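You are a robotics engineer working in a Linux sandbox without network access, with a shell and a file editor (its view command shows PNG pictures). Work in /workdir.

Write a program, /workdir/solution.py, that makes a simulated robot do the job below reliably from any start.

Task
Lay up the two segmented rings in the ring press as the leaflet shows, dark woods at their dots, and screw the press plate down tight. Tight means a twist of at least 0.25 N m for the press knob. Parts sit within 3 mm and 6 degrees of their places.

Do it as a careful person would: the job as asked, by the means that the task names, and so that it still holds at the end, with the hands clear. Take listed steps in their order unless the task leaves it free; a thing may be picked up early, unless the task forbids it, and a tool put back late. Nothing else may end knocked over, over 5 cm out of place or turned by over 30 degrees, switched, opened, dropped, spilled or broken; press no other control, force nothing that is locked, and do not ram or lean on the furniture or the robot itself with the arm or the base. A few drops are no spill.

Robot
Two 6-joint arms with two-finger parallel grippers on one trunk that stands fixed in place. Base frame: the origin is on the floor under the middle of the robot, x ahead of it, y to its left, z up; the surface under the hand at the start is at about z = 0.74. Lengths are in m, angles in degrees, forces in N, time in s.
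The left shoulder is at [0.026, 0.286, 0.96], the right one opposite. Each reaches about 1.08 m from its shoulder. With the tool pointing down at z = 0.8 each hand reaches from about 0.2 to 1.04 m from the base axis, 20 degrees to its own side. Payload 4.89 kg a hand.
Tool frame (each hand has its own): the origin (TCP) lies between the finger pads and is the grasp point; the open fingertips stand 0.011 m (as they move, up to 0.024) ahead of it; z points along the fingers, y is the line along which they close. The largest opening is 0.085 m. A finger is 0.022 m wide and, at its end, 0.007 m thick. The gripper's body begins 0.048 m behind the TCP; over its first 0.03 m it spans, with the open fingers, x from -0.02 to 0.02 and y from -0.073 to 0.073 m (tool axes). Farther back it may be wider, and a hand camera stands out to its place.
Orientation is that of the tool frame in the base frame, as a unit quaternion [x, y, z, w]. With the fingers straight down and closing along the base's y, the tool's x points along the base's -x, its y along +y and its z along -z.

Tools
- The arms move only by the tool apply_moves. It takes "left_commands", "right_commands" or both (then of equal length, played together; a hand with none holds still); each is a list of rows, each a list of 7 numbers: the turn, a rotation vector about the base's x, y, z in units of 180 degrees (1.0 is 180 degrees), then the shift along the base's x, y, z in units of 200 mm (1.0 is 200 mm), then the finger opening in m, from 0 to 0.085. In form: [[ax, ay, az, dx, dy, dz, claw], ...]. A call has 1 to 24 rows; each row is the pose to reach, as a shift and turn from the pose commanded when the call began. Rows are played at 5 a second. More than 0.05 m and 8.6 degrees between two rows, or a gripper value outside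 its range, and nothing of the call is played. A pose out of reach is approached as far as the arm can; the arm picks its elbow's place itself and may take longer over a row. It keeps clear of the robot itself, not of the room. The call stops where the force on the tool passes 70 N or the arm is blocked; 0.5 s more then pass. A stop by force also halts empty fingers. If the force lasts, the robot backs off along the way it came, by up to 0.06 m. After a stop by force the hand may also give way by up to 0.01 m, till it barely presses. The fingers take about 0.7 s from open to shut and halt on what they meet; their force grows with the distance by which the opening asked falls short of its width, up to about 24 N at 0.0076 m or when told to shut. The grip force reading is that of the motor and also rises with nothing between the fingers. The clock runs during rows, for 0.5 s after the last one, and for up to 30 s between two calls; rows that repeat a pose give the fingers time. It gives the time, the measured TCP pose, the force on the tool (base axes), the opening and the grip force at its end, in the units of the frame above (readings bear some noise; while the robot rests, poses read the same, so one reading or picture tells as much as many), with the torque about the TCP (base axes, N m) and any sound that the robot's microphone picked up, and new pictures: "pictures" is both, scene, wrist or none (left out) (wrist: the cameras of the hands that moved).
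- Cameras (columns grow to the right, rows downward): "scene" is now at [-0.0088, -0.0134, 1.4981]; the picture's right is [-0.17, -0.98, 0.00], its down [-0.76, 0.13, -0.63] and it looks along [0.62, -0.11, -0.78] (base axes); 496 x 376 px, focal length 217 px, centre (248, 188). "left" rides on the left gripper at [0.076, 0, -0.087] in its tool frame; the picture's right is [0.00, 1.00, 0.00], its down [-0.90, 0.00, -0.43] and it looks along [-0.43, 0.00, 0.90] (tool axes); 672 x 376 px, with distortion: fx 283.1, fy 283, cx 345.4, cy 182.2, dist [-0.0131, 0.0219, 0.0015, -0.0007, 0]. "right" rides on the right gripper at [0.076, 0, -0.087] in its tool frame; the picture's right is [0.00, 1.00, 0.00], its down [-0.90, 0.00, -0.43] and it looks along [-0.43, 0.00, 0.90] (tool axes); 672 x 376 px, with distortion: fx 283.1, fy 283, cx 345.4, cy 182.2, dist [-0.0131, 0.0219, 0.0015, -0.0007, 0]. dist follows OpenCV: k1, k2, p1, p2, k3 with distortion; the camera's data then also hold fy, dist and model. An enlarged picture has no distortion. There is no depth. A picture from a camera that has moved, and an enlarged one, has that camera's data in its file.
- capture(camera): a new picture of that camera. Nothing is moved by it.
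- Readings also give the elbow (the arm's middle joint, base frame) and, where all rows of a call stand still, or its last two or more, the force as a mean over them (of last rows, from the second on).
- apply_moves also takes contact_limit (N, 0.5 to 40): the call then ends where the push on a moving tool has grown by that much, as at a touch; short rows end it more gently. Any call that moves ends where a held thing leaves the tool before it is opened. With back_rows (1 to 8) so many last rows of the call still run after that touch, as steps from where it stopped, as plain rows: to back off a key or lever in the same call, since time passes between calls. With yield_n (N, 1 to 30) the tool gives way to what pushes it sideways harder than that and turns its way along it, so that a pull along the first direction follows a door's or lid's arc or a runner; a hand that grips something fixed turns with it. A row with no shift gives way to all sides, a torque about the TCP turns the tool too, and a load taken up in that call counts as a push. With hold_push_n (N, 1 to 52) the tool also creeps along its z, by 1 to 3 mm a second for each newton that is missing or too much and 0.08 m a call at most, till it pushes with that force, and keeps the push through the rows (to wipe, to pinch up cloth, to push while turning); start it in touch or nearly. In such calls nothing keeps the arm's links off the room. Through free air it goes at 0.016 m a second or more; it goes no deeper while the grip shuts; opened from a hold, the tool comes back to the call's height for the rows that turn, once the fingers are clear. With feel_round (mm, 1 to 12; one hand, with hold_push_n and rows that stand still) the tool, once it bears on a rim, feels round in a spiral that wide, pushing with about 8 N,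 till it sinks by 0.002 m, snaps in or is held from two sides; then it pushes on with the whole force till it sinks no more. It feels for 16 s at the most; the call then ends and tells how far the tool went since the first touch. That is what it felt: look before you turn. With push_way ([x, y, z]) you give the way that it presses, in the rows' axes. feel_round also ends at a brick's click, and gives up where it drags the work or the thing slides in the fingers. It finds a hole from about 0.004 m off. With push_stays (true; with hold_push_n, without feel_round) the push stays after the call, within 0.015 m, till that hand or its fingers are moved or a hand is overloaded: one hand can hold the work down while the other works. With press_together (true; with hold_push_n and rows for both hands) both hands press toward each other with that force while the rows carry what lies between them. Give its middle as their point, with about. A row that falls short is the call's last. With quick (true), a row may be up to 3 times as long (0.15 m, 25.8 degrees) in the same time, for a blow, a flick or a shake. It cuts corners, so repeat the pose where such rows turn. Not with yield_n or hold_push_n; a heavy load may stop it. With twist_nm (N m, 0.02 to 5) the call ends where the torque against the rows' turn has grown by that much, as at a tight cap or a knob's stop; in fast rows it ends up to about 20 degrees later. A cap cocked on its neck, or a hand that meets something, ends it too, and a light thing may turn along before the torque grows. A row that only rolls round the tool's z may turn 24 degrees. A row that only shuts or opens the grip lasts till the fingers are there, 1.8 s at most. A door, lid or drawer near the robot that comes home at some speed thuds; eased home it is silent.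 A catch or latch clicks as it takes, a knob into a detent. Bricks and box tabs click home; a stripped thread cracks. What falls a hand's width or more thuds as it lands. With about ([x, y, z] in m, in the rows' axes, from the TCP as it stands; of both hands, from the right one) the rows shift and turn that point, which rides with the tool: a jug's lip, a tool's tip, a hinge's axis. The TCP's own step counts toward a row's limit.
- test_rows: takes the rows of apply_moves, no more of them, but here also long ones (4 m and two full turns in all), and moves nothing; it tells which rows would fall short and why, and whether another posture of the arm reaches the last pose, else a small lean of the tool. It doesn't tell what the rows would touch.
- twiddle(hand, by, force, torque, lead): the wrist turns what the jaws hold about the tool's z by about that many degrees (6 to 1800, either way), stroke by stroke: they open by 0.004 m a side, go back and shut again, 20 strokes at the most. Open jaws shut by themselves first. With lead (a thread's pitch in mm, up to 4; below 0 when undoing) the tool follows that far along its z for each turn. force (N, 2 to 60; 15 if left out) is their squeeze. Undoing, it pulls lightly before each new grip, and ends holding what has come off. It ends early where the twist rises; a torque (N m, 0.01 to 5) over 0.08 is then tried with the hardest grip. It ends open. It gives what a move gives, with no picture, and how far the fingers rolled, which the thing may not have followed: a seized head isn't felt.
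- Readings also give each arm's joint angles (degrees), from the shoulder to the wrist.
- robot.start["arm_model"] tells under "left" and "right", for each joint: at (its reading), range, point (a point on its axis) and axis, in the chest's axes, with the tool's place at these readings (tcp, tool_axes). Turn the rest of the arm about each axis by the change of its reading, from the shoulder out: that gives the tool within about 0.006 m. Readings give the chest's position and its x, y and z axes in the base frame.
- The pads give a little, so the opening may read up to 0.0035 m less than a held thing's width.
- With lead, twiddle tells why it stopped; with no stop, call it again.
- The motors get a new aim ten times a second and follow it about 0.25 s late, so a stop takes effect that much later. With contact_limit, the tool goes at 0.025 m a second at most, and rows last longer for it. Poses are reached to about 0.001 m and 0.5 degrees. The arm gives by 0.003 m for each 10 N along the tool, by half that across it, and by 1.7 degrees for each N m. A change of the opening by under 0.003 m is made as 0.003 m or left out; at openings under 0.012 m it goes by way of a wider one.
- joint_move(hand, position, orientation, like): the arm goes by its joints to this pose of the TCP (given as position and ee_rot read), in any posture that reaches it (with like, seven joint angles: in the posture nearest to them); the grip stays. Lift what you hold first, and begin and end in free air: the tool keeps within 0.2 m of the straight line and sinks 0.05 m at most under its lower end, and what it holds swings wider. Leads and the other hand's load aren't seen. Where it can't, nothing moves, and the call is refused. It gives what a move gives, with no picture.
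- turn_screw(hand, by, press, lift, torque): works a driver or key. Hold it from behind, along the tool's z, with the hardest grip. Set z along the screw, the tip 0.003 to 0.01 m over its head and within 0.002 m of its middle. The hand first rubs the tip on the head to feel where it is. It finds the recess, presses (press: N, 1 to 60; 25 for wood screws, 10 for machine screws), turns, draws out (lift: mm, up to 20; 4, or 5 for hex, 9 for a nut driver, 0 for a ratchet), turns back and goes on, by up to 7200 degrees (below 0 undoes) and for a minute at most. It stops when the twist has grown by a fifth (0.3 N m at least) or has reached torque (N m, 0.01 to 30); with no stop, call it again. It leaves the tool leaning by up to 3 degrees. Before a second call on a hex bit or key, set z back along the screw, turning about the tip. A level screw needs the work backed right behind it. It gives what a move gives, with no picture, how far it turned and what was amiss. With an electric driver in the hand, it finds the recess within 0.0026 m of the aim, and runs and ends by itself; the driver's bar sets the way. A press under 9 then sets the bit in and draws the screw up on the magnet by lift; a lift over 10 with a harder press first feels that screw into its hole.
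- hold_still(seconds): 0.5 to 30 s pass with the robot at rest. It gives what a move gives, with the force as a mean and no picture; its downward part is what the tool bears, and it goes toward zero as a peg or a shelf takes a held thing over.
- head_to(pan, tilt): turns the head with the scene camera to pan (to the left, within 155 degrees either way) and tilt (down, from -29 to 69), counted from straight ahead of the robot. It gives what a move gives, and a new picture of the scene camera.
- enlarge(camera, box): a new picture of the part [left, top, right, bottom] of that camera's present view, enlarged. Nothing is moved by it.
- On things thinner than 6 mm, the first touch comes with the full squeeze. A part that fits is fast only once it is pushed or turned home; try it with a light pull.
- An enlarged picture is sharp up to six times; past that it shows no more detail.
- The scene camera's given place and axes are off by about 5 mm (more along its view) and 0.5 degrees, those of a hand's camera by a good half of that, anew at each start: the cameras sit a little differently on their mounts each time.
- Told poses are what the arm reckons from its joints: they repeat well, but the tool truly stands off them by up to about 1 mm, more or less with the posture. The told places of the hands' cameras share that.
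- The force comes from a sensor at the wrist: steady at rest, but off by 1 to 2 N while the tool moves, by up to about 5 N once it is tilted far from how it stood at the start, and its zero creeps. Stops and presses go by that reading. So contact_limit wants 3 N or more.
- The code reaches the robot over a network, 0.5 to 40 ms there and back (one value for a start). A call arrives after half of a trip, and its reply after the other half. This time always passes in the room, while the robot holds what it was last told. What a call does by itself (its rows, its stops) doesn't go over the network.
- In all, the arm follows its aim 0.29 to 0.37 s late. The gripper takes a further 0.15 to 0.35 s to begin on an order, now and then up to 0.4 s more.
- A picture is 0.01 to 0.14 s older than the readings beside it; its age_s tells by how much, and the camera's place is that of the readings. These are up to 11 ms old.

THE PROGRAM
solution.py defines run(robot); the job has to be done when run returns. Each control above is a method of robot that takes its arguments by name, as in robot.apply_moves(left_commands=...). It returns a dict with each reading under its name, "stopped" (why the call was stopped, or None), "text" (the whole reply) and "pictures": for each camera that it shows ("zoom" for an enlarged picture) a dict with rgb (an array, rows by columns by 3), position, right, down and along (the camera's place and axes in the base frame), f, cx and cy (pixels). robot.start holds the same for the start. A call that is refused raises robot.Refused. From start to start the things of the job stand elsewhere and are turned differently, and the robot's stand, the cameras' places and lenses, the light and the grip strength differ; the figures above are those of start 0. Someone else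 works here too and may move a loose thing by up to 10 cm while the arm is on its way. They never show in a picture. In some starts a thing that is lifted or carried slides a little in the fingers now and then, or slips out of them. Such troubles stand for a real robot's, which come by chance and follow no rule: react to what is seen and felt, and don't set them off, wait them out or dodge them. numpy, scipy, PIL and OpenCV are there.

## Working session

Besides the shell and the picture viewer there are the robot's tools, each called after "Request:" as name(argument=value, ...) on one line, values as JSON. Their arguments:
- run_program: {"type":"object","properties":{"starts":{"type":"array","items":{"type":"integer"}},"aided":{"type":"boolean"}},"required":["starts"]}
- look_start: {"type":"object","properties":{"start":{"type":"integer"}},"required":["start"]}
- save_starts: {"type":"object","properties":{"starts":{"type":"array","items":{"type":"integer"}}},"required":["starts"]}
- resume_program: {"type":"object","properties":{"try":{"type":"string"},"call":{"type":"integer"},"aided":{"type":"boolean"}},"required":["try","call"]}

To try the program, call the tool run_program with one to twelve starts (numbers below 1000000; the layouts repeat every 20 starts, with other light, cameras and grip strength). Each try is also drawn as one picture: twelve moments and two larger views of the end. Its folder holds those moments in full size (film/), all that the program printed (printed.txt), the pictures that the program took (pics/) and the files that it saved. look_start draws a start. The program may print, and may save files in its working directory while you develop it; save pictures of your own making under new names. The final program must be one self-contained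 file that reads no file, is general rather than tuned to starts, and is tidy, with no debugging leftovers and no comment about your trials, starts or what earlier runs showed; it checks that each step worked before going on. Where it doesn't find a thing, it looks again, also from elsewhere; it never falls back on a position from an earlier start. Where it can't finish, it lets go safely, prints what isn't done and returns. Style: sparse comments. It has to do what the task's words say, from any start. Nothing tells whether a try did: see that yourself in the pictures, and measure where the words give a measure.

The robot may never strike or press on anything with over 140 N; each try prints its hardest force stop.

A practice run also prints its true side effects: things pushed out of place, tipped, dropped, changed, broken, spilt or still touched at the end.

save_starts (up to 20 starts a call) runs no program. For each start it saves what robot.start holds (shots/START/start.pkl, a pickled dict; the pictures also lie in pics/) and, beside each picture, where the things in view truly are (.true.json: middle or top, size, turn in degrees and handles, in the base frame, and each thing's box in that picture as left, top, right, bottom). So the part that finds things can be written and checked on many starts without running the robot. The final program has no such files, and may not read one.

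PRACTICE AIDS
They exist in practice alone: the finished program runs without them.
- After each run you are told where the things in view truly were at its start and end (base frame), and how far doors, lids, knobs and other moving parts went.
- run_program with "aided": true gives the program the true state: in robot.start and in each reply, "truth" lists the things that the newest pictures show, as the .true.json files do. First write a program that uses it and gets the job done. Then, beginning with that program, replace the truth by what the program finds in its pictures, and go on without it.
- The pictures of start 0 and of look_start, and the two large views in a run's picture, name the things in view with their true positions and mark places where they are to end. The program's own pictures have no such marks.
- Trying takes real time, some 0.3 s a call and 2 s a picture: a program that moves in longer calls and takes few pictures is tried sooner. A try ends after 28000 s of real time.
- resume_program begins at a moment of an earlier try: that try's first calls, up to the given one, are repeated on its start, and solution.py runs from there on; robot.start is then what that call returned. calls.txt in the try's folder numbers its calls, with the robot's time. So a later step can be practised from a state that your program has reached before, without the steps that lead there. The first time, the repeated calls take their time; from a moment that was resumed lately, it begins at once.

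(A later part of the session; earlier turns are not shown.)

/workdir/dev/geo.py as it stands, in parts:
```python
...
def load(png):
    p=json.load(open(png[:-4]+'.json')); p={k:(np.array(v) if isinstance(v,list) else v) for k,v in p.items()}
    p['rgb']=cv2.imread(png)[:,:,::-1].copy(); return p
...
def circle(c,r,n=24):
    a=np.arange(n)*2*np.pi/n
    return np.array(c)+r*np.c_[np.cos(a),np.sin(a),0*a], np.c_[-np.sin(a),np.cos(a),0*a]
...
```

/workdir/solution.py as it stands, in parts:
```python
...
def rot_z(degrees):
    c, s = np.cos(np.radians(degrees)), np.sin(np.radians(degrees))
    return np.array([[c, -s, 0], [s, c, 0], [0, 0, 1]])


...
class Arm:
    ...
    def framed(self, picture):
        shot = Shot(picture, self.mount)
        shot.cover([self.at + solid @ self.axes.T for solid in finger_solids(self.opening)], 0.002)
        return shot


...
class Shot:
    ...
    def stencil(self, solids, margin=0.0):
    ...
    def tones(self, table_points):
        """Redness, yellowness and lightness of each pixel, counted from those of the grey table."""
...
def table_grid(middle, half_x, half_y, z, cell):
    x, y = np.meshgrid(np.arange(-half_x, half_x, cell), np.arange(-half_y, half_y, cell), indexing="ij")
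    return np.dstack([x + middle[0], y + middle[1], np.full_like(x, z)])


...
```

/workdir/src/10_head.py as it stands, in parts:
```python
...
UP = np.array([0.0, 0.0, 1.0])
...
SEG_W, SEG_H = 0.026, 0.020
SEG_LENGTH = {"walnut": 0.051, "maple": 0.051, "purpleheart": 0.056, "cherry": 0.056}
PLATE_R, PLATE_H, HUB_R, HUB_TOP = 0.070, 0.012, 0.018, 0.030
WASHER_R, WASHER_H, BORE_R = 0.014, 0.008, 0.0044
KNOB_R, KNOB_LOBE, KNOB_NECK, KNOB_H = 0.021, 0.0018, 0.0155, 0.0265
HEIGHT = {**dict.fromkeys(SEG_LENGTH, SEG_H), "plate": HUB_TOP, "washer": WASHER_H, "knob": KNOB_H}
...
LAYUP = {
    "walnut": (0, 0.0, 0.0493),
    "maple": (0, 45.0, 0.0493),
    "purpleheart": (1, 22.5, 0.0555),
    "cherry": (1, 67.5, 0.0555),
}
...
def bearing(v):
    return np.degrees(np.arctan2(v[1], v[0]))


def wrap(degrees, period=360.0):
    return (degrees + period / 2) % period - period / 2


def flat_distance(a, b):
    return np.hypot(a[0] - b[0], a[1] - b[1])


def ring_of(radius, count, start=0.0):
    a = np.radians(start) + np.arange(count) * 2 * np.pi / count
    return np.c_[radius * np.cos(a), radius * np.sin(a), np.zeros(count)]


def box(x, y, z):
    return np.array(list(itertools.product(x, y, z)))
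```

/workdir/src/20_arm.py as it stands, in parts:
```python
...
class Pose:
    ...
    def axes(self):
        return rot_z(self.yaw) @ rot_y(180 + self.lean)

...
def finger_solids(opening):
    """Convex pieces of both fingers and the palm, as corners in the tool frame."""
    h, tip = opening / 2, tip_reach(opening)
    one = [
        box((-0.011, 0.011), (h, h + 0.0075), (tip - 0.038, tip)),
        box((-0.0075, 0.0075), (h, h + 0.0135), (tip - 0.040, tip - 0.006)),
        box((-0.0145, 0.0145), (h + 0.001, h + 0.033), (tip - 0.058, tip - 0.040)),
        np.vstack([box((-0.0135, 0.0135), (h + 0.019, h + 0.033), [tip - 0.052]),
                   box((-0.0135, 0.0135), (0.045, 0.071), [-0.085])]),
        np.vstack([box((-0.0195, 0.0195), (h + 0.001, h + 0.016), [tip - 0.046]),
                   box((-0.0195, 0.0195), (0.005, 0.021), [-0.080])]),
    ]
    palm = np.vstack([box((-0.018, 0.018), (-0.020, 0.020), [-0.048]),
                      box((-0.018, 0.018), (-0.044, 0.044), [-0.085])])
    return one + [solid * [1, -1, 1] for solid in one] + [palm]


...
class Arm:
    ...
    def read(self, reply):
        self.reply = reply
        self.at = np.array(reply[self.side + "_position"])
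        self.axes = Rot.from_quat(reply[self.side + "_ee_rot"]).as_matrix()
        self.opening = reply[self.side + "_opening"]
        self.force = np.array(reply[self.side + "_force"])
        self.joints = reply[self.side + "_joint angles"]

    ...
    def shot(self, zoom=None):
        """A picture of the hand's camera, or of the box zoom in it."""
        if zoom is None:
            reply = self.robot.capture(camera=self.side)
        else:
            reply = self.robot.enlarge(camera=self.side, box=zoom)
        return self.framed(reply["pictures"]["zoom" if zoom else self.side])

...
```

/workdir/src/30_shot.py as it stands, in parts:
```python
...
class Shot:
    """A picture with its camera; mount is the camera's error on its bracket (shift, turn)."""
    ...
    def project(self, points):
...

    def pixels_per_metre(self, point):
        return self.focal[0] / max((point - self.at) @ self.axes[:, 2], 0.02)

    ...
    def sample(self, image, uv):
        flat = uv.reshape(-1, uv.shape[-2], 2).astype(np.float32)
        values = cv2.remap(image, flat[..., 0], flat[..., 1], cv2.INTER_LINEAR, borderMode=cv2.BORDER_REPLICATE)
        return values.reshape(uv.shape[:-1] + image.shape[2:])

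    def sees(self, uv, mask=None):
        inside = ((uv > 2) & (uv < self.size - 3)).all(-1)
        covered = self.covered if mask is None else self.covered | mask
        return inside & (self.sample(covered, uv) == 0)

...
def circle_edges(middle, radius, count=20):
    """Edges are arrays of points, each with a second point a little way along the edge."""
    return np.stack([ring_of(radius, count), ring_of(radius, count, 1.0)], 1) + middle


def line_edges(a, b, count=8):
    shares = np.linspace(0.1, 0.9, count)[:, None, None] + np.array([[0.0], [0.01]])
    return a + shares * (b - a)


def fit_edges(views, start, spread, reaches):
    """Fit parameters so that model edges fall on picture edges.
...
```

```bash
cd /workdir; cat > dev/col2.py <<'E'
import sys; sys.path.insert(0,'/workdir')
import solution as S, pickle, json, numpy as np, cv2
np.set_printoptions(precision=2,suppress=True,linewidth=170)
D={}; pics=[]
for s in range(20):
    d=pickle.load(open(f'shots/{s}/start.pkl','rb'))
    class R: start=d
    C=np.load('dev/pressxy.npy')[s]
    for c in ('left','right'):
        a=S.Arm(R,c); sh=a.framed(d['pictures'][c]); T=sh.tones(S.table_grid(C,0.3,0.3,0.74,0.015))
        if c=='right' and s in (2,7,10,9): 
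            v=np.hstack([np.clip(128+T[...,k]*200,0,255) for k in range(2)]+[d['pictures'][c]['rgb'][...,1]*(1-0.5*sh.covered)+60*sh.covered]).astype(np.uint8); pics.append(v)
        for th in json.load(open(f'shots/{s}/pics/000_{c}.true.json'))['things']:
            L=th['size'][1]; V=np.array([[.013,-L/2,0],[.013,L/2,0],[-.013,L/2-.0108,0],[-.013,-L/2+.0108,0]])@S.rot_z(th['yaw']).T+th['centre']
            top=sh.stencil([V+0.01*S.UP]); al=sh.stencil([np.vstack([V+0.01*S.UP,V-0.01*S.UP])]); k=np.ones((7,7),np.uint8)
            side=cv2.erode(al,k)&(1-cv2.dilate(top,k)); ok=sh.covered==0
            D.setdefault(th['name']+' side',[]).append(T[(side>0)&ok]); D.setdefault(th['name']+' top',[]).append(T[(cv2.erode(top,k)>0)&ok])
        if c=='right':
            m=(T[...,0]>0.7)&(abs(T[...,1])<0.25); D.setdefault('knob',[]).append(T[cv2.erode(m.astype(np.uint8),np.ones((3,3)))>0])
            m=(T[...,2]>0.35)&(abs(T[...,1])<0.13); m[250:]=0; m[:,:260]=0; D.setdefault('white',[]).append(T[cv2.erode(m.astype(np.uint8),np.ones((4,4)))>0])
for k,v in D.items():
    v=np.vstack(v); print(k.ljust(26),len(v),*[np.percentile(v[:,i],[5,25,50,75,95]) for i in range(3)])
cv2.imwrite('pics/a.png',np.vstack(pics[:3]))
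E
python3 dev/col2.py
```

```text
walnut segment side        4023 [0.02 0.15 0.18 0.22 0.25] [0.   0.08 0.11 0.14 0.18] [-1.05 -0.96 -0.86 -0.79 -0.39]
walnut segment top         25026 [0.18 0.22 0.25 0.27 0.29] [0.12 0.17 0.21 0.23 0.26] [-0.56 -0.43 -0.36 -0.26 -0.12]
maple segment side         2154 [0.02 0.09 0.11 0.12 0.13] [0.04 0.19 0.21 0.23 0.26] [-0.37 -0.27 -0.18 -0.03  0.16]
maple segment top          30038 [0.08 0.1  0.1  0.11 0.11] [0.19 0.21 0.23 0.24 0.25] [0.42 0.49 0.52 0.56 0.61]
purpleheart segment side   3430 [0.16 0.33 0.38 0.43 0.49] [-0.3  -0.27 -0.23 -0.18 -0.09] [-0.99 -0.86 -0.78 -0.68 -0.52]
purpleheart segment top    27737 [0.38 0.46 0.5  0.52 0.55] [-0.36 -0.33 -0.31 -0.28 -0.23] [-0.48 -0.29 -0.22 -0.17 -0.06]
cherry segment side        3515 [0.18 0.41 0.47 0.5  0.53] [0.1  0.23 0.29 0.32 0.37] [-0.87 -0.73 -0.63 -0.53 -0.3 ]
cherry segment top         24855 [0.47 0.51 0.53 0.54 0.55] [0.31 0.37 0.4  0.42 0.45] [-0.34 -0.2  -0.12 -0.07  0.02]
knob                       6057 [0.84 0.9  0.95 0.99 1.05] [0.06 0.09 0.11 0.13 0.14] [-0.63 -0.52 -0.45 -0.38 -0.22]
white                      661 [0.02 0.03 0.03 0.05 0.05] [0.06 0.06 0.07 0.09 0.09] [0.44 0.5  0.57 0.64 0.66]
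```

View /workdir/pics/a.png

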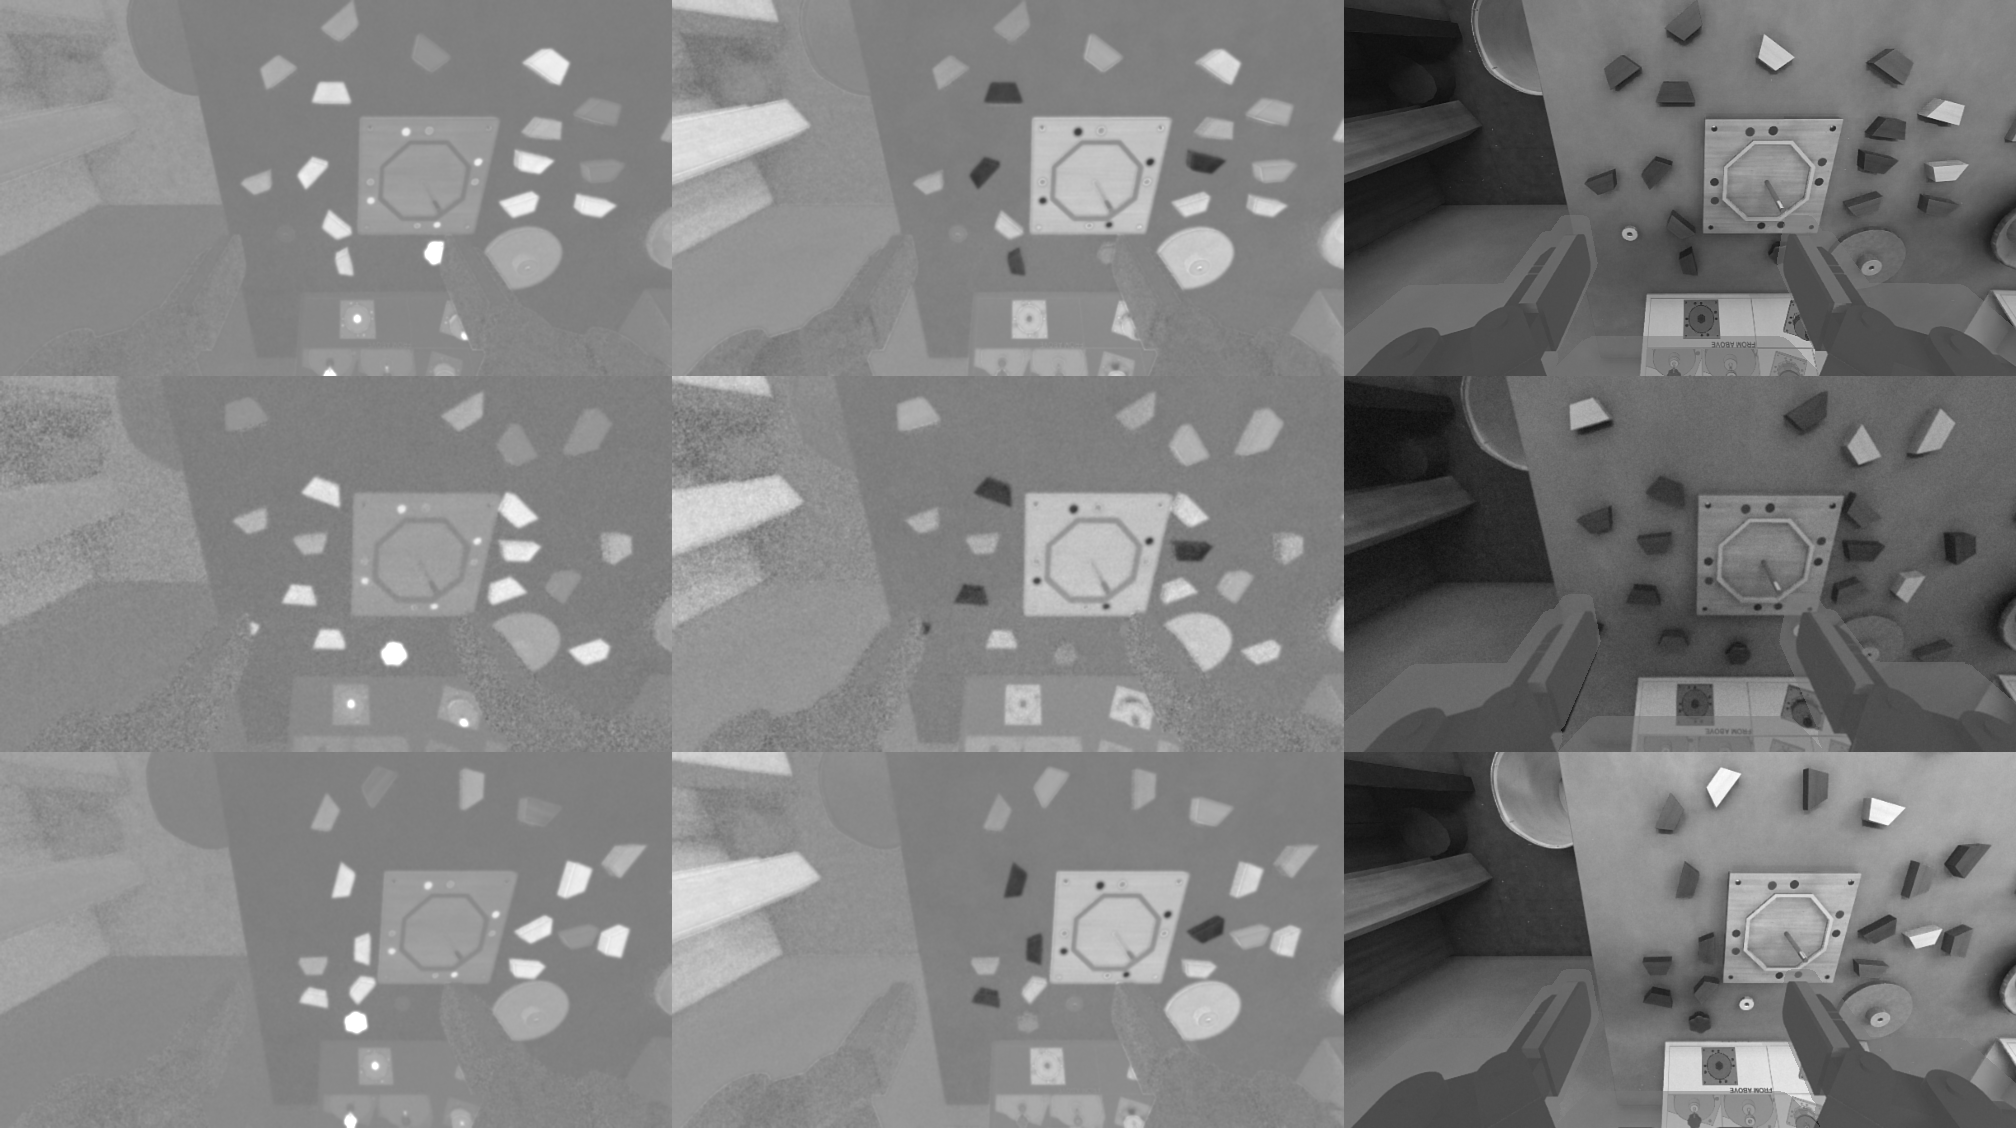

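```bash
cd /workdir; cat > src/40_parts.py <<'E'

# ---------------------------------------------------------------- the parts

# Tones of lit, shaded and glossy faces, as Shot.tones counts them.
PALETTE = [
    ("table", 0, 0, 0.2), ("table", 0, 0, -0.2), ("table", 0.01, 0.01, -0.6), ("table", 0.02, 0.02, -1.1),
    ("walnut", 0.25, 0.21, -0.36), ("walnut", 0.19, 0.12, -0.86), ("walnut", 0.17, 0.13, -0.05),
    ("maple", 0.09, 0.22, 0.52), ("maple", 0.11, 0.21, -0.15),
    ("purpleheart", 0.50, -0.31, -0.22), ("purpleheart", 0.34, -0.21, -0.78), ("purpleheart", 0.28, -0.17, 0.0),
    ("cherry", 0.53, 0.40, -0.12), ("cherry", 0.46, 0.29, -0.63), ("cherry", 0.38, 0.27, 0.1),
    ("knob", 0.95, 0.11, -0.45), ("knob", 0.62, 0.06, -0.4),
    ("washer", 0.03, 0.07, 0.55),
    ("plate", 0.17, 0.34, 0.1), ("plate", 0.18, 0.32, -0.4),
]
KINDS = list(dict.fromkeys(entry[0] for entry in PALETTE))


def name_pixels(tones):
    """The index in KINDS of what each pixel looks most like."""
    tones = cv2.GaussianBlur(tones, (0, 0), 0.8)
    distances = [(((tones - np.float32(entry[1:])) / np.float32([0.06, 0.06, 0.25])) ** 2).sum(2)
                 for entry in PALETTE]
    return np.array([KINDS.index(entry[0]) for entry in PALETTE], np.uint8)[np.argmin(distances, 0)]


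def prism(outline, low, high):
    return np.vstack([outline + low * UP, outline + high * UP])


def trapezoid(wood):
    """A segment's outline; its x points to the long side."""
    long, half = SEG_LENGTH[wood] / 2, SEG_W / 2
    short = long - SEG_W * np.tan(np.pi / 8)
    return np.array([[half, -long, 0], [half, long, 0], [-half, short, 0], [-half, -short, 0]])


def star_edges(z):
    a = np.arange(0, 2 * np.pi, np.pi / 24)[:, None] + [0, 0.01]
    r = KNOB_R + KNOB_LOBE * np.cos(6 * a)
    return np.dstack([r * np.cos(a), r * np.sin(a), np.full_like(a, z)])


@dataclass(eq=False)
class Part:
    """A loose part; at is the middle of its underside."""
    kind: str
    at: np.ndarray
    axes: np.ndarray = field(default_factory=lambda: np.eye(3))
    score: float = 0.0

    @property
    def yaw(self):
        return bearing(self.axes[:, 0])

    @property
    def tilt(self):
        return np.degrees(np.arccos(np.clip(self.axes[2, 2], -1, 1)))

    @property
    def middle(self):
        return self.to_base(HEIGHT[self.kind] / 2 * UP)

    def to_base(self, points):
        return points @ self.axes.T + self.at

    def solids(self):
        if self.kind == "plate":
            own = [prism(ring_of(PLATE_R, 24), 0, PLATE_H), prism(ring_of(HUB_R, 12), PLATE_H, HUB_TOP)]
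        elif self.kind == "washer":
            own = [prism(ring_of(WASHER_R, 16), 0, WASHER_H)]
        elif self.kind == "knob":
            own = [prism(ring_of(KNOB_R + KNOB_LOBE / 2, 12), KNOB_NECK, KNOB_H),
                   prism(ring_of(0.011, 12), 0, KNOB_NECK)]
        else:
            own = [prism(trapezoid(self.kind), 0, SEG_H)]
        return [self.to_base(solid) for solid in own]

    def edges(self, eye):
        """The part's edges that show from the eye, in its own frame."""
        eye = (eye - self.at) @ self.axes

        def near_side(edges):
            outward = np.cross(edges[:, 1] - edges[:, 0], UP)
            sight = eye - edges[:, 0]
            return edges[(outward * sight).sum(1) > 0.1 * np.linalg.norm(outward, axis=1) * np.linalg.norm(sight, axis=1)]

        if self.kind == "plate":
            return np.vstack([circle_edges(PLATE_H * UP, PLATE_R, 60), near_side(circle_edges(0 * UP, PLATE_R, 60)),
                              circle_edges(HUB_TOP * UP, HUB_R, 30), circle_edges(HUB_TOP * UP, BORE_R, 10)])
        if self.kind == "washer":
            top = (WASHER_H - 0.0007) * UP
            return np.vstack([circle_edges(top, WASHER_R, 36), circle_edges(top, BORE_R, 12),
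                              near_side(circle_edges(0.0008 * UP, WASHER_R, 36))])
        if self.kind == "knob":
            return np.vstack([star_edges(KNOB_H), near_side(star_edges(KNOB_NECK))])
        corners = prism(trapezoid(self.kind), 0, SEG_H)
        faces = [(3, 2, 1, 0), (4, 5, 6, 7)] + [(i, (i + 1) % 4, (i + 1) % 4 + 4, i + 4) for i in range(4)]
        pairs = set()
        for face in faces:
            a, b, c = corners[list(face[:3])]
            outward = np.cross(b - a, c - b)
            if outward @ (eye - a) > 0.06 * np.linalg.norm(outward) * np.linalg.norm(eye - a):
                pairs |= {tuple(sorted((face[i - 1], face[i]))) for i in range(4)}
        return np.vstack([line_edges(corners[i], corners[j], 4 if j - i == 4 else 10) for i, j in sorted(pairs)])

    def shifted(self, x):
        """The part moved by x[:3] and turned about its middle by the rotation vector x[3:], in degrees."""
        turn = Rot.from_rotvec(x[3:], degrees=True).as_matrix()
        return Part(self.kind, self.middle + x[:3] + turn @ (self.at - self.middle), turn @ self.axes)


def fit_part(shot, guess, freedoms, reaches, mask=None):
    """Fit a part to a picture. Each row of freedoms is a likely change of its pose, as Part.shifted takes it."""
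    freedoms = np.array(freedoms, float)
    part, x = guess, np.zeros(len(freedoms))
    for stage in (reaches[:-2], reaches[-2:]):
        if stage:
            edges = part.edges(shot.at)
            view = (shot, mask, lambda v: guess.shifted(v @ freedoms).to_base(edges))
            x, [(seen, met)] = fit_edges([view], x, np.ones(len(x)), stage)
            part = guess.shifted(x @ freedoms)
    part.score = met.sum() / max(seen.sum(), 0.5 * len(seen))
    return part


def sliding(shift, turn):
    """The freedoms of a part that lies flat."""
    return np.diag([shift, shift, 0, 0, 0, turn])[[0, 1, 5]]


def outline_match(shot, names, kind, around, floor, ignore):
    """The pose near a point at which a part's silhouette best fills the pixels of its kind, and how well."""
    cell = 0.003 if kind == "plate" else 0.001 if kind == "washer" else 0.0015
    half = 32 * cell
    top = floor + HEIGHT[kind]
    grid = table_grid(around, half + 20 * cell, half + 20 * cell, top, cell)
    uv = shot.project(grid)
    alike = shot.sample((names == KINDS.index(kind)).astype(np.float32), uv)
    votes = ((2 * alike - 1) * shot.sees(uv, ignore)).astype(np.float32)
    best = (-1.0, None)
    for yaw in range(0, 360, 10) if kind in LAYUP else [0]:
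        part = Part(kind, np.append(around[:2], floor), rot_z(yaw))
        model = np.zeros((64, 64), np.uint8)
        for solid in part.solids():
            cast = shot.at + (solid - shot.at) * ((top - shot.at[2]) / (solid[:, 2:] - shot.at[2]))
            corners = ((cast[:, :2] - around[:2] + half) / cell)[:, ::-1]
            cv2.fillConvexPoly(model, cv2.convexHull(np.round(corners * 8).astype(np.int32)), 1, shift=3)
        halo = cv2.dilate(model, np.ones((7, 7), np.uint8)) - model
        weights = (0.6 * model / model.sum() - 0.4 * halo / halo.sum()).astype(np.float32)
        match = cv2.matchTemplate(votes, weights, cv2.TM_CCORR)
        i, j = np.unravel_index(match.argmax(), match.shape)
        if match[i, j] > best[0]:
            best = (match[i, j], Part(kind, np.append(grid[i + 32, j + 32, :2], floor), rot_z(yaw)))
    return best


def find_parts(shot, names, kind, floor, ignore):
    """All parts of a kind that lie flat on the level floor and show well enough in the picture."""
    mask = ((names == KINDS.index(kind)) & (shot.covered == 0) & (ignore == 0)).astype(np.uint8)
    mask = cv2.morphologyEx(mask, cv2.MORPH_OPEN, np.ones((3, 3), np.uint8))
    area = {"plate": 0.015, "washer": 0.00055, "knob": 0.0014}.get(kind, 0.0011)
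    found = []
    for _ in range(12):
        count, blobs, stats, centres = cv2.connectedComponentsWithStats(mask)
        spots = [shot.on_level(centre, floor + HEIGHT[kind]) for centre in centres[1:]]
        sizes = [stats[i + 1, cv2.CC_STAT_AREA] / shot.pixels_per_metre(spot) ** 2 / area for i, spot in enumerate(spots)]
        fitting = [i for i, size in enumerate(sizes) if 0.3 < size < (7 if kind in LAYUP else 3)]
        if not fitting:
            break
        i = max(fitting, key=sizes.__getitem__)
        match, part = outline_match(shot, names, kind, spots[i], floor, ignore | shot.stencil(
            [solid for other in found for solid in other.solids()]))
        if match > 0.55:
            part = settle_on_edges(shot, part, 0.004, ignore)
        if match > 0.55 and part.score > 0.45:
            part.score = (part.score + match) / 2
            found.append(part)
            mask &= 1 - shot.stencil(part.solids(), 0.003)
        else:
            mask[blobs == i + 1] = 0
    return found


def settle_on_edges(shot, guess, doubt, mask=None):
    """Refine the pose of a part that lies flat and may be off by about doubt."""
    reach = max(3.0, doubt * shot.pixels_per_metre(guess.at))
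    reaches = (reach, 0.7 * reach, max(2.5, 0.4 * reach), 2, 2)
    turns = (0, 20, 40) if guess.kind == "knob" else (0,)
    fits = [fit_part(shot, guess.shifted(np.array([0, 0, 0, 0, 0, turn])), sliding(doubt, 8), reaches, mask)
            for turn in turns]
    return max(fits, key=lambda part: part.score)

E
python3 - <<'E'
s=open('/workdir/src/30_shot.py').read()
s=s.replace('''    def pixels_per_metre(''','''    def on_level(self, uv, z):
        """About where a pixel's ray meets the level z; the lens's distortion is left out."""
        ray = self.axes @ np.append((uv - self.centre) / self.focal, 1)
        return self.at + ray * (z - self.at[2]) / min(ray[2], -0.05)

    def pixels_per_metre(''')
open('/workdir/src/30_shot.py','w').write(s)
s=open('/workdir/src/20_arm.py').read()
s=s.replace('''box((-0.018, 0.018), (-0.020, 0.020), [-0.048]),''','''box((-0.014, 0.014), (-0.020, 0.020), [-0.050]),''').replace("box((-0.018, 0.018), (-0.044, 0.044), [-0.085])","box((-0.014, 0.014), (-0.044, 0.044), [-0.085])")
open('/workdir/src/20_arm.py','w').write(s)
E
cat > dev/t_det.py <<'E'
import sys; sys.path.insert(0,'/workdir')
import core as S, pickle, json, numpy as np, cv2, time
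np.set_printoptions(precision=3,suppress=True,linewidth=170)
pics=[]; E=[]; t0=time.time(); SC=[]
for s in range(20):
    d=pickle.load(open(f'shots/{s}/start.pkl','rb'))
    class R: start=d
    C=np.load('dev/pressxy.npy')[s]; out=''
    for c in ('left','right'):
        a=S.Arm(R,c); sh=a.framed(d['pictures'][c]); N=S.name_pixels(sh.tones(S.table_grid(C,0.3,0.3,0.74,0.015)))
        ign=sh.stencil([C+S.box((-.1,.1),(-.1,.1),(-0.018,0))],0.002)
        T=json.load(open(f'shots/{s}/pics/000_{c}.true.json'))['things']; hit=set(); im=d['pictures'][c]['rgb'][:,:,::-1].copy()
        for kind in S.KINDS[1:]:
            for p in S.find_parts(sh,N,kind,0.74,ign):
                rel=p.at-C
                if abs(rel[0])>0.4 or abs(rel[1])>0.42: continue
                for u in sh.project(p.to_base(p.edges(sh.at)[:,0])): cv2.circle(im,tuple(u.round().astype(int)),0,(0,255,0))
                if kind not in S.LAYUP: out+=f' {c[0]}:{kind[:2]}({rel[0]:.2f},{rel[1]:.2f}){p.score:.2f}'; continue
                i=min(range(len(T)),key=lambda i:S.flat_distance(T[i]['centre'],p.at)); t=T[i]; hit.add(i)
                e=(S.flat_distance(t['centre'],p.at),abs(S.wrap(p.yaw-t['yaw']))); E.append(e); SC.append(p.score)
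                if e[0]>0.008 or e[1]>5 or not t['name'].startswith(kind): print('  BAD',s,c,kind,t['name'],rel,np.array(e),round(p.score,2))
        for i,t in enumerate(T):
            q=S.Part(t['name'].split()[0],np.array(t['centre'])-[0,0,.01],S.rot_z(t['yaw']))
            if i not in hit and sh.sees(sh.project(q.solids()[0])).all(): print('  MISS',s,c,t['name'],t['centre']-C,t['box'])
        cv2.imwrite(f'pics/det_{s}_{c}.png',im)
    print(s,out)
print(len(E),np.percentile(E,[50,90,99],axis=0),np.percentile(SC,[1,10,50]),time.time()-t0)
E
cat src/*.py > core.py; python3 dev/t_det.py
```

```text
0  l:kn(0.18,-0.23)0.87 l:wa(-0.17,-0.10)0.75 l:pl(0.18,0.20)0.88 r:kn(0.18,-0.24)0.93 r:wa(-0.17,-0.10)0.88
1  l:kn(0.19,-0.20)0.87 l:wa(0.14,-0.01)0.67 l:pl(0.16,0.20)0.81 r:kn(0.20,-0.20)0.91 r:pl(0.17,0.20)0.94
2  l:pl(0.16,0.21)0.93
3  r:kn(0.20,-0.08)0.92 r:wa(0.19,-0.01)0.68
  BAD 4 left walnut maple segment [-0.06   0.373 -0.018] [0.131 6.339] 0.53
  BAD 4 right maple maple segment [ 0.003  0.261 -0.018] [0.008 0.079] 0.93
  BAD 4 right cherry cherry segment [ 0.065  0.303 -0.018] [0.01  0.496] 0.89
4  r:kn(-0.24,-0.26)0.92
5  l:pl(0.18,0.20)0.89 r:kn(0.13,-0.23)0.93 r:wa(-0.08,-0.16)0.89 r:pl(0.17,0.20)0.77
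6  l:pl(0.17,0.20)0.83 r:kn(0.02,-0.23)0.91 r:pl(0.18,0.20)0.87
  BAD 7 left purpleheart purpleheart segment [ 0.062 -0.179 -0.018] [  0.012 175.664] 0.63
  BAD 7 right walnut walnut segment [-0.022  0.296 -0.018] [0.011 0.093] 0.88
  BAD 7 right maple maple segment [-0.178  0.197 -0.018] [0.009 0.215] 0.92
  BAD 7 right maple maple segment [ 0.047  0.236 -0.018] [0.01  0.412] 0.94
  BAD 7 right purpleheart purpleheart segment [-0.014  0.15  -0.018] [0.008 0.636] 0.92
  BAD 7 right cherry cherry segment [ 0.191  0.335 -0.018] [0.014 1.254] 0.84
  BAD 7 right cherry cherry segment [ 0.055  0.148 -0.018] [0.009 0.774] 0.86
7  l:pl(0.17,0.20)0.84 r:kn(0.18,-0.03)0.91
  BAD 8 left walnut walnut segment [-0.07  -0.183 -0.018] [0.009 0.415] 0.78
  BAD 8 left walnut maple segment [-0.043  0.392 -0.018] [ 0.123 49.24 ] 0.59
  BAD 8 left purpleheart purpleheart segment [-0.002 -0.186 -0.018] [0.01  0.095] 0.94
  BAD 8 left purpleheart purpleheart segment [ 0.123 -0.258 -0.018] [ 0.005 68.243] 0.58
8  l:pl(0.18,0.20)0.94 r:kn(0.20,-0.15)0.89
  BAD 9 left walnut walnut segment [ 0.062 -0.204 -0.018] [0.01  0.016] 0.9
  BAD 9 left purpleheart purpleheart segment [-0.088 -0.15  -0.018] [0.008 0.218] 0.94
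  BAD 9 left purpleheart purpleheart segment [ 0.13  -0.204 -0.018] [0.011 1.662] 0.92
  BAD 9 left purpleheart purpleheart segment [ 0.029 -0.12  -0.018] [0.009 0.971] 0.74
  BAD 9 left cherry cherry segment [ 0.11  -0.12  -0.018] [0.01  1.317] 0.74
9  l:pl(0.17,0.21)0.90 r:kn(0.19,-0.14)0.93 r:pl(0.17,0.20)0.73
  BAD 10 left cherry cherry segment [ 0.044  0.145 -0.018] [0.008 0.417] 0.85
10  l:pl(0.16,0.20)0.88 r:kn(0.21,-0.25)0.91 r:pl(0.16,0.20)0.82
  BAD 11 left purpleheart purpleheart segment [ 0.167 -0.278 -0.018] [0.01  0.168] 0.95
  BAD 11 left cherry cherry segment [ 0.098 -0.195 -0.018] [0.008 0.023] 0.91
  BAD 11 right walnut walnut segment [-0.144  0.237 -0.018] [0.008 0.499] 0.92
11  l:kn(0.21,-0.15)0.91 l:pl(0.17,0.19)0.94 r:kn(0.21,-0.15)0.88 r:wa(-0.10,-0.19)0.87 r:pl(0.17,0.20)0.83
12  l:kn(0.14,-0.13)0.92 l:pl(0.18,0.20)0.89 r:kn(0.13,-0.13)0.95
  BAD 13 left cherry cherry segment [ 0.187 -0.131 -0.018] [0.01  0.277] 0.8
13  l:kn(0.18,0.01)0.92 r:kn(0.19,0.00)0.84 r:wa(0.16,-0.21)0.78 r:pl(0.17,0.20)0.92
14  l:kn(0.21,-0.20)0.79 r:kn(0.21,-0.20)0.88 r:wa(-0.09,-0.31)0.76
  BAD 15 left purpleheart purpleheart segment [ 0.173 -0.214 -0.018] [0.012 1.084] 0.94
  BAD 15 left purpleheart purpleheart segment [ 0.034 -0.165 -0.018] [0.009 0.346] 0.88
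  BAD 15 left cherry cherry segment [ 0.205 -0.028 -0.018] [0.011 0.173] 0.79
15  l:pl(0.17,0.21)0.81 r:kn(-0.13,-0.32)0.95
16  l:kn(0.19,-0.20)0.92 l:pl(0.17,0.21)0.90 r:kn(0.19,-0.21)0.89
17  l:kn(0.18,0.01)0.89 l:pl(0.16,0.22)0.86 r:kn(0.17,0.01)0.83 r:wa(0.08,-0.22)0.67 r:pl(0.16,0.21)0.84
  BAD 18 right maple maple segment [-0.017  0.236 -0.018] [0.008 0.082] 0.85
18  l:kn(0.14,-0.19)0.84 r:kn(0.14,-0.19)0.90 r:pl(0.17,0.19)0.83
19  l:kn(0.19,-0.06)0.93 l:pl(0.16,0.20)0.91 r:kn(0.19,-0.06)0.94 r:pl(0.17,0.21)0.86
470 [[0.003 0.448]
 [0.006 1.085]
 [0.012 2.303]] [0.685 0.816 0.884] 37.29326868057251
```

```bash
cd /workdir; ls; ls src dev runs; wc -l src/*; cat src/10_head.py src/20_arm.py
```

```text
core.py
dev
pics
runs
shots
solution.py
src
start0
dev:
base.py
base2.py
col.py
col2.py
geo.py
lay.py
m1.py
m2.py
m3.py
m4.py
mont.py
pressxy.npy
t_det.py
t_survey.py
x1.npy
x2.npy

runs:
002_start1
003_start0
004_start0
005_start0
006_start0
007_start0
008_start0
009_start4
009_start8

src:
10_head.py
20_arm.py
30_shot.py
40_parts.py
   71 src/10_head.py
  168 src/20_arm.py
  202 src/30_shot.py
  192 src/40_parts.py
  633 total
"""Lay up two segmented rings in the ring press and screw the press plate down."""
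import itertools
from dataclasses import dataclass, field

import cv2
import numpy as np
from scipy.optimize import linear_sum_assignment
from scipy.spatial.transform import Rotation as Rot

UP = np.array([0.0, 0.0, 1.0])
TABLE_GUESS = 0.74

# Sizes of the press and the parts, in m.
BASE_HALF, BASE_H = 0.100, 0.018
FENCE_IN, FENCE_TOP_IN, FENCE_OUT, FENCE_H = 0.063, 0.0644, 0.070, 0.006
DOT_R, BROWN_DOT_AT, PURPLE_DOT_AT = 0.007, 0.0833, 0.0883
ROD_R, ROD_H, PITCH_MM = 0.004, 0.087, 1.25
SEG_W, SEG_H = 0.026, 0.020
SEG_LENGTH = {"walnut": 0.051, "maple": 0.051, "purpleheart": 0.056, "cherry": 0.056}
PLATE_R, PLATE_H, HUB_R, HUB_TOP = 0.070, 0.012, 0.018, 0.030
WASHER_R, WASHER_H, BORE_R = 0.014, 0.008, 0.0044
KNOB_R, KNOB_LOBE, KNOB_NECK, KNOB_H = 0.021, 0.0018, 0.0155, 0.0265
HEIGHT = {**dict.fromkeys(SEG_LENGTH, SEG_H), "plate": HUB_TOP, "washer": WASHER_H, "knob": KNOB_H}

# wood: (ring, angle of its first place from a brown dot, radius of a segment's middle)
LAYUP = {
    "walnut": (0, 0.0, 0.0493),
    "maple": (0, 45.0, 0.0493),
    "purpleheart": (1, 22.5, 0.0555),
    "cherry": (1, 67.5, 0.0555),
}


class Trouble(Exception):
    """A step did not work."""


def rot_z(degrees):
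    c, s = np.cos(np.radians(degrees)), np.sin(np.radians(degrees))
    return np.array([[c, -s, 0], [s, c, 0], [0, 0, 1]])


def rot_y(degrees):
    c, s = np.cos(np.radians(degrees)), np.sin(np.radians(degrees))
    return np.array([[c, 0, s], [0, 1, 0], [-s, 0, c]])


def heading(degrees):
    return rot_z(degrees)[:, 0]


def bearing(v):
    return np.degrees(np.arctan2(v[1], v[0]))


def wrap(degrees, period=360.0):
    return (degrees + period / 2) % period - period / 2


def flat_distance(a, b):
    return np.hypot(a[0] - b[0], a[1] - b[1])


def ring_of(radius, count, start=0.0):
    a = np.radians(start) + np.arange(count) * 2 * np.pi / count
    return np.c_[radius * np.cos(a), radius * np.sin(a), np.zeros(count)]


def box(x, y, z):
    return np.array(list(itertools.product(x, y, z)))


# ---------------------------------------------------------------- hands

LENS = np.array([0.076, 0.0, -0.087])
LENS_TILT = 25.6
WIDE = 0.085


@dataclass(frozen=True)
class Pose:
    """A TCP pose. A positive lean lifts the camera's side of the hand; yaw counts whole turns."""
    at: np.ndarray
    yaw: float = 0.0
    lean: float = 0.0

    @property
    def axes(self):
        return rot_z(self.yaw) @ rot_y(180 + self.lean)

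    def moved(self, shift=0.0, yaw=0.0, lean=0.0):
        return Pose(self.at + shift, self.yaw + yaw, self.lean + lean)

    def level(self, z):
        return self.moved((z - self.at[2]) * UP)

    def toward(self, other, share):
        return self.moved(share * (other.at - self.at), share * (other.yaw - self.yaw),
                          share * (other.lean - self.lean))

    def steps_to(self, other, stride, turn=8.0):
        count = max(np.linalg.norm(other.at - self.at) / stride,
                    np.hypot(other.yaw - self.yaw, other.lean - self.lean) / turn)
        count = max(1, int(np.ceil(count)))
        return [self.toward(other, (i + 1) / count) for i in range(count)]


def pose_with(point, target, yaw, lean):
    """The pose that brings a point of the tool frame to the target."""
    return Pose(target - Pose(target, yaw, lean).axes @ point, yaw, lean)


def tip_reach(opening):
    return np.sqrt(0.0575 ** 2 - (opening / 2 - 0.0055) ** 2) - 0.0329


def finger_solids(opening):
    """Convex pieces of both fingers and the palm, as corners in the tool frame."""
    h, tip = opening / 2, tip_reach(opening)
    one = [
        box((-0.011, 0.011), (h, h + 0.0075), (tip - 0.038, tip)),
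        box((-0.0075, 0.0075), (h, h + 0.0135), (tip - 0.040, tip - 0.006)),
        box((-0.0145, 0.0145), (h + 0.001, h + 0.033), (tip - 0.058, tip - 0.040)),
        np.vstack([box((-0.0135, 0.0135), (h + 0.019, h + 0.033), [tip - 0.052]),
                   box((-0.0135, 0.0135), (0.045, 0.071), [-0.085])]),
        np.vstack([box((-0.0195, 0.0195), (h + 0.001, h + 0.016), [tip - 0.046]),
                   box((-0.0195, 0.0195), (0.005, 0.021), [-0.080])]),
    ]
    palm = np.vstack([box((-0.014, 0.014), (-0.020, 0.020), [-0.050]),
                      box((-0.014, 0.014), (-0.044, 0.044), [-0.085])])
    return one + [solid * [1, -1, 1] for solid in one] + [palm]


WRIST_SOLIDS = [
    box((-0.038, 0.038), (-0.040, 0.040), (-0.200, -0.090)),
    box((-0.055, 0.055), (-0.055, 0.055), (-0.310, -0.190)),
    box((0.064, 0.103), (-0.030, 0.030), (-0.116, -0.077)),
    box((-0.057, -0.033), (-0.015, 0.015), (-0.117, -0.074)),
]


def edge_points(solids, spacing):
    """Points along all lines between the corners of each solid."""
    points = [np.linspace(a, b, 2 + int(np.linalg.norm(a - b) / spacing))
              for solid in solids for a, b in itertools.combinations(solid, 2)]
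    points = np.vstack(points)
    return points[np.unique(np.round(points / spacing * 2), axis=0, return_index=True)[1]]


class Arm:
    UPPER_AND_FORE, WRIST_ASIDE, WRIST_AHEAD, WRIST_TO_TCP = 0.817, 0.127, 0.100, 0.242

    def __init__(self, robot, side):
        start = robot.start
        self.robot, self.side = robot, side
        self.sign = 1 if side == "left" else -1
        self.shoulder = np.add(start["chest position"], start["arm_model"][side]["point"][0])
        self.home = Pose(np.array([0.42, 0.45 * self.sign, 1.10]))
        self.mount = np.zeros(6)
        self.grip = WIDE
        self.read(start)
        self.aim_at, self.aim_axes = self.at, self.axes
        self.pose = self.measured()

    def read(self, reply):
        self.reply = reply
        self.at = np.array(reply[self.side + "_position"])
        self.axes = Rot.from_quat(reply[self.side + "_ee_rot"]).as_matrix()
        self.opening = reply[self.side + "_opening"]
        self.force = np.array(reply[self.side + "_force"])
        self.joints = reply[self.side + "_joint angles"]

    def measured(self):
        near = self.sign * (self.joints[6] - self.joints[0])
        yaw = near + wrap(bearing(self.axes[:, 1]) - 90 - near)
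        along = rot_z(-yaw) @ self.axes[:, 2]
        return Pose(self.at, yaw, np.degrees(np.arctan2(-along[0], -along[2])))

    def slack(self, pose):
        """How well the pose lies within the arm's reach and its wrist's range; below 0 it does not."""
        axes = pose.axes
        wrist = pose.at - self.WRIST_TO_TCP * axes[:, 2] - self.shoulder
        out = max(np.hypot(*wrist[:2]), 0.2)
        swing = bearing(wrist) + self.sign * np.degrees(np.arcsin(self.WRIST_ASIDE / out))
        aside = heading(swing + 90)
        ahead = np.cross(axes[:, 2], aside)
        ahead /= np.linalg.norm(ahead)
        span = np.linalg.norm(wrist - self.WRIST_AHEAD * ahead + self.sign * self.WRIST_ASIDE * aside)
        roll = np.degrees(np.arctan2(-ahead @ axes[:, 1], -ahead @ axes[:, 0]))
        roll = pose.yaw - swing + wrap(roll - pose.yaw + swing)
        return min(self.UPPER_AND_FORE - 0.008 - span, span - 0.22, (171 - abs(roll)) * 0.003,
                   self.sign * pose.at[1] + 0.25)

    def go(self, *poses, grip=None, stride=0.04, settle=0, **options):
        """Play a path through the poses. Returns whether it ran to its end."""
        if grip is not None:
            self.grip = grip
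        path = []
        for start, end in zip((self.pose,) + poses, poses or (self.pose,)):
            path += start.steps_to(end, stride)
        path += path[-1:] * settle
        for first in range(0, len(path), 20):
            if not self.play(path[first:first + 20], options):
                return False
        return True

    def play(self, path, options):
        rows = [[*Rot.from_matrix(pose.axes @ self.aim_axes.T).as_rotvec() / np.pi,
                 *(pose.at - self.aim_at) / 0.2, self.grip] for pose in path]
        commands = {self.side + "_commands": np.array(rows).tolist()}
        self.read(self.robot.apply_moves(**commands, **options))
        end = path[-1]
        miss = Rot.from_matrix(self.axes @ end.axes.T)
        arrived = np.linalg.norm(self.at - end.at) < 0.004 and np.degrees(miss.magnitude()) < 2
        if self.reply["stopped"] or not arrived:
            self.resync()
            return False
        # The commanded pose is not reported, so its estimate is drawn gently to the readings.
        self.pose = end
        self.aim_at = end.at + 0.2 * (self.at - end.at)
        self.aim_axes = Rot.from_rotvec(0.2 * miss.as_rotvec()).as_matrix() @ end.axes
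        return True

    def resync(self):
        self.aim_at, self.aim_axes, self.pose = self.at, self.axes, self.measured()

    def shot(self, zoom=None):
        """A picture of the hand's camera, or of the box zoom in it."""
        if zoom is None:
            reply = self.robot.capture(camera=self.side)
        else:
            reply = self.robot.enlarge(camera=self.side, box=zoom)
        return self.framed(reply["pictures"]["zoom" if zoom else self.side])

    def framed(self, picture):
        shot = Shot(picture, self.mount)
        shot.cover([self.at + solid @ self.axes.T for solid in finger_solids(self.opening)], 0.002)
        return shot
```

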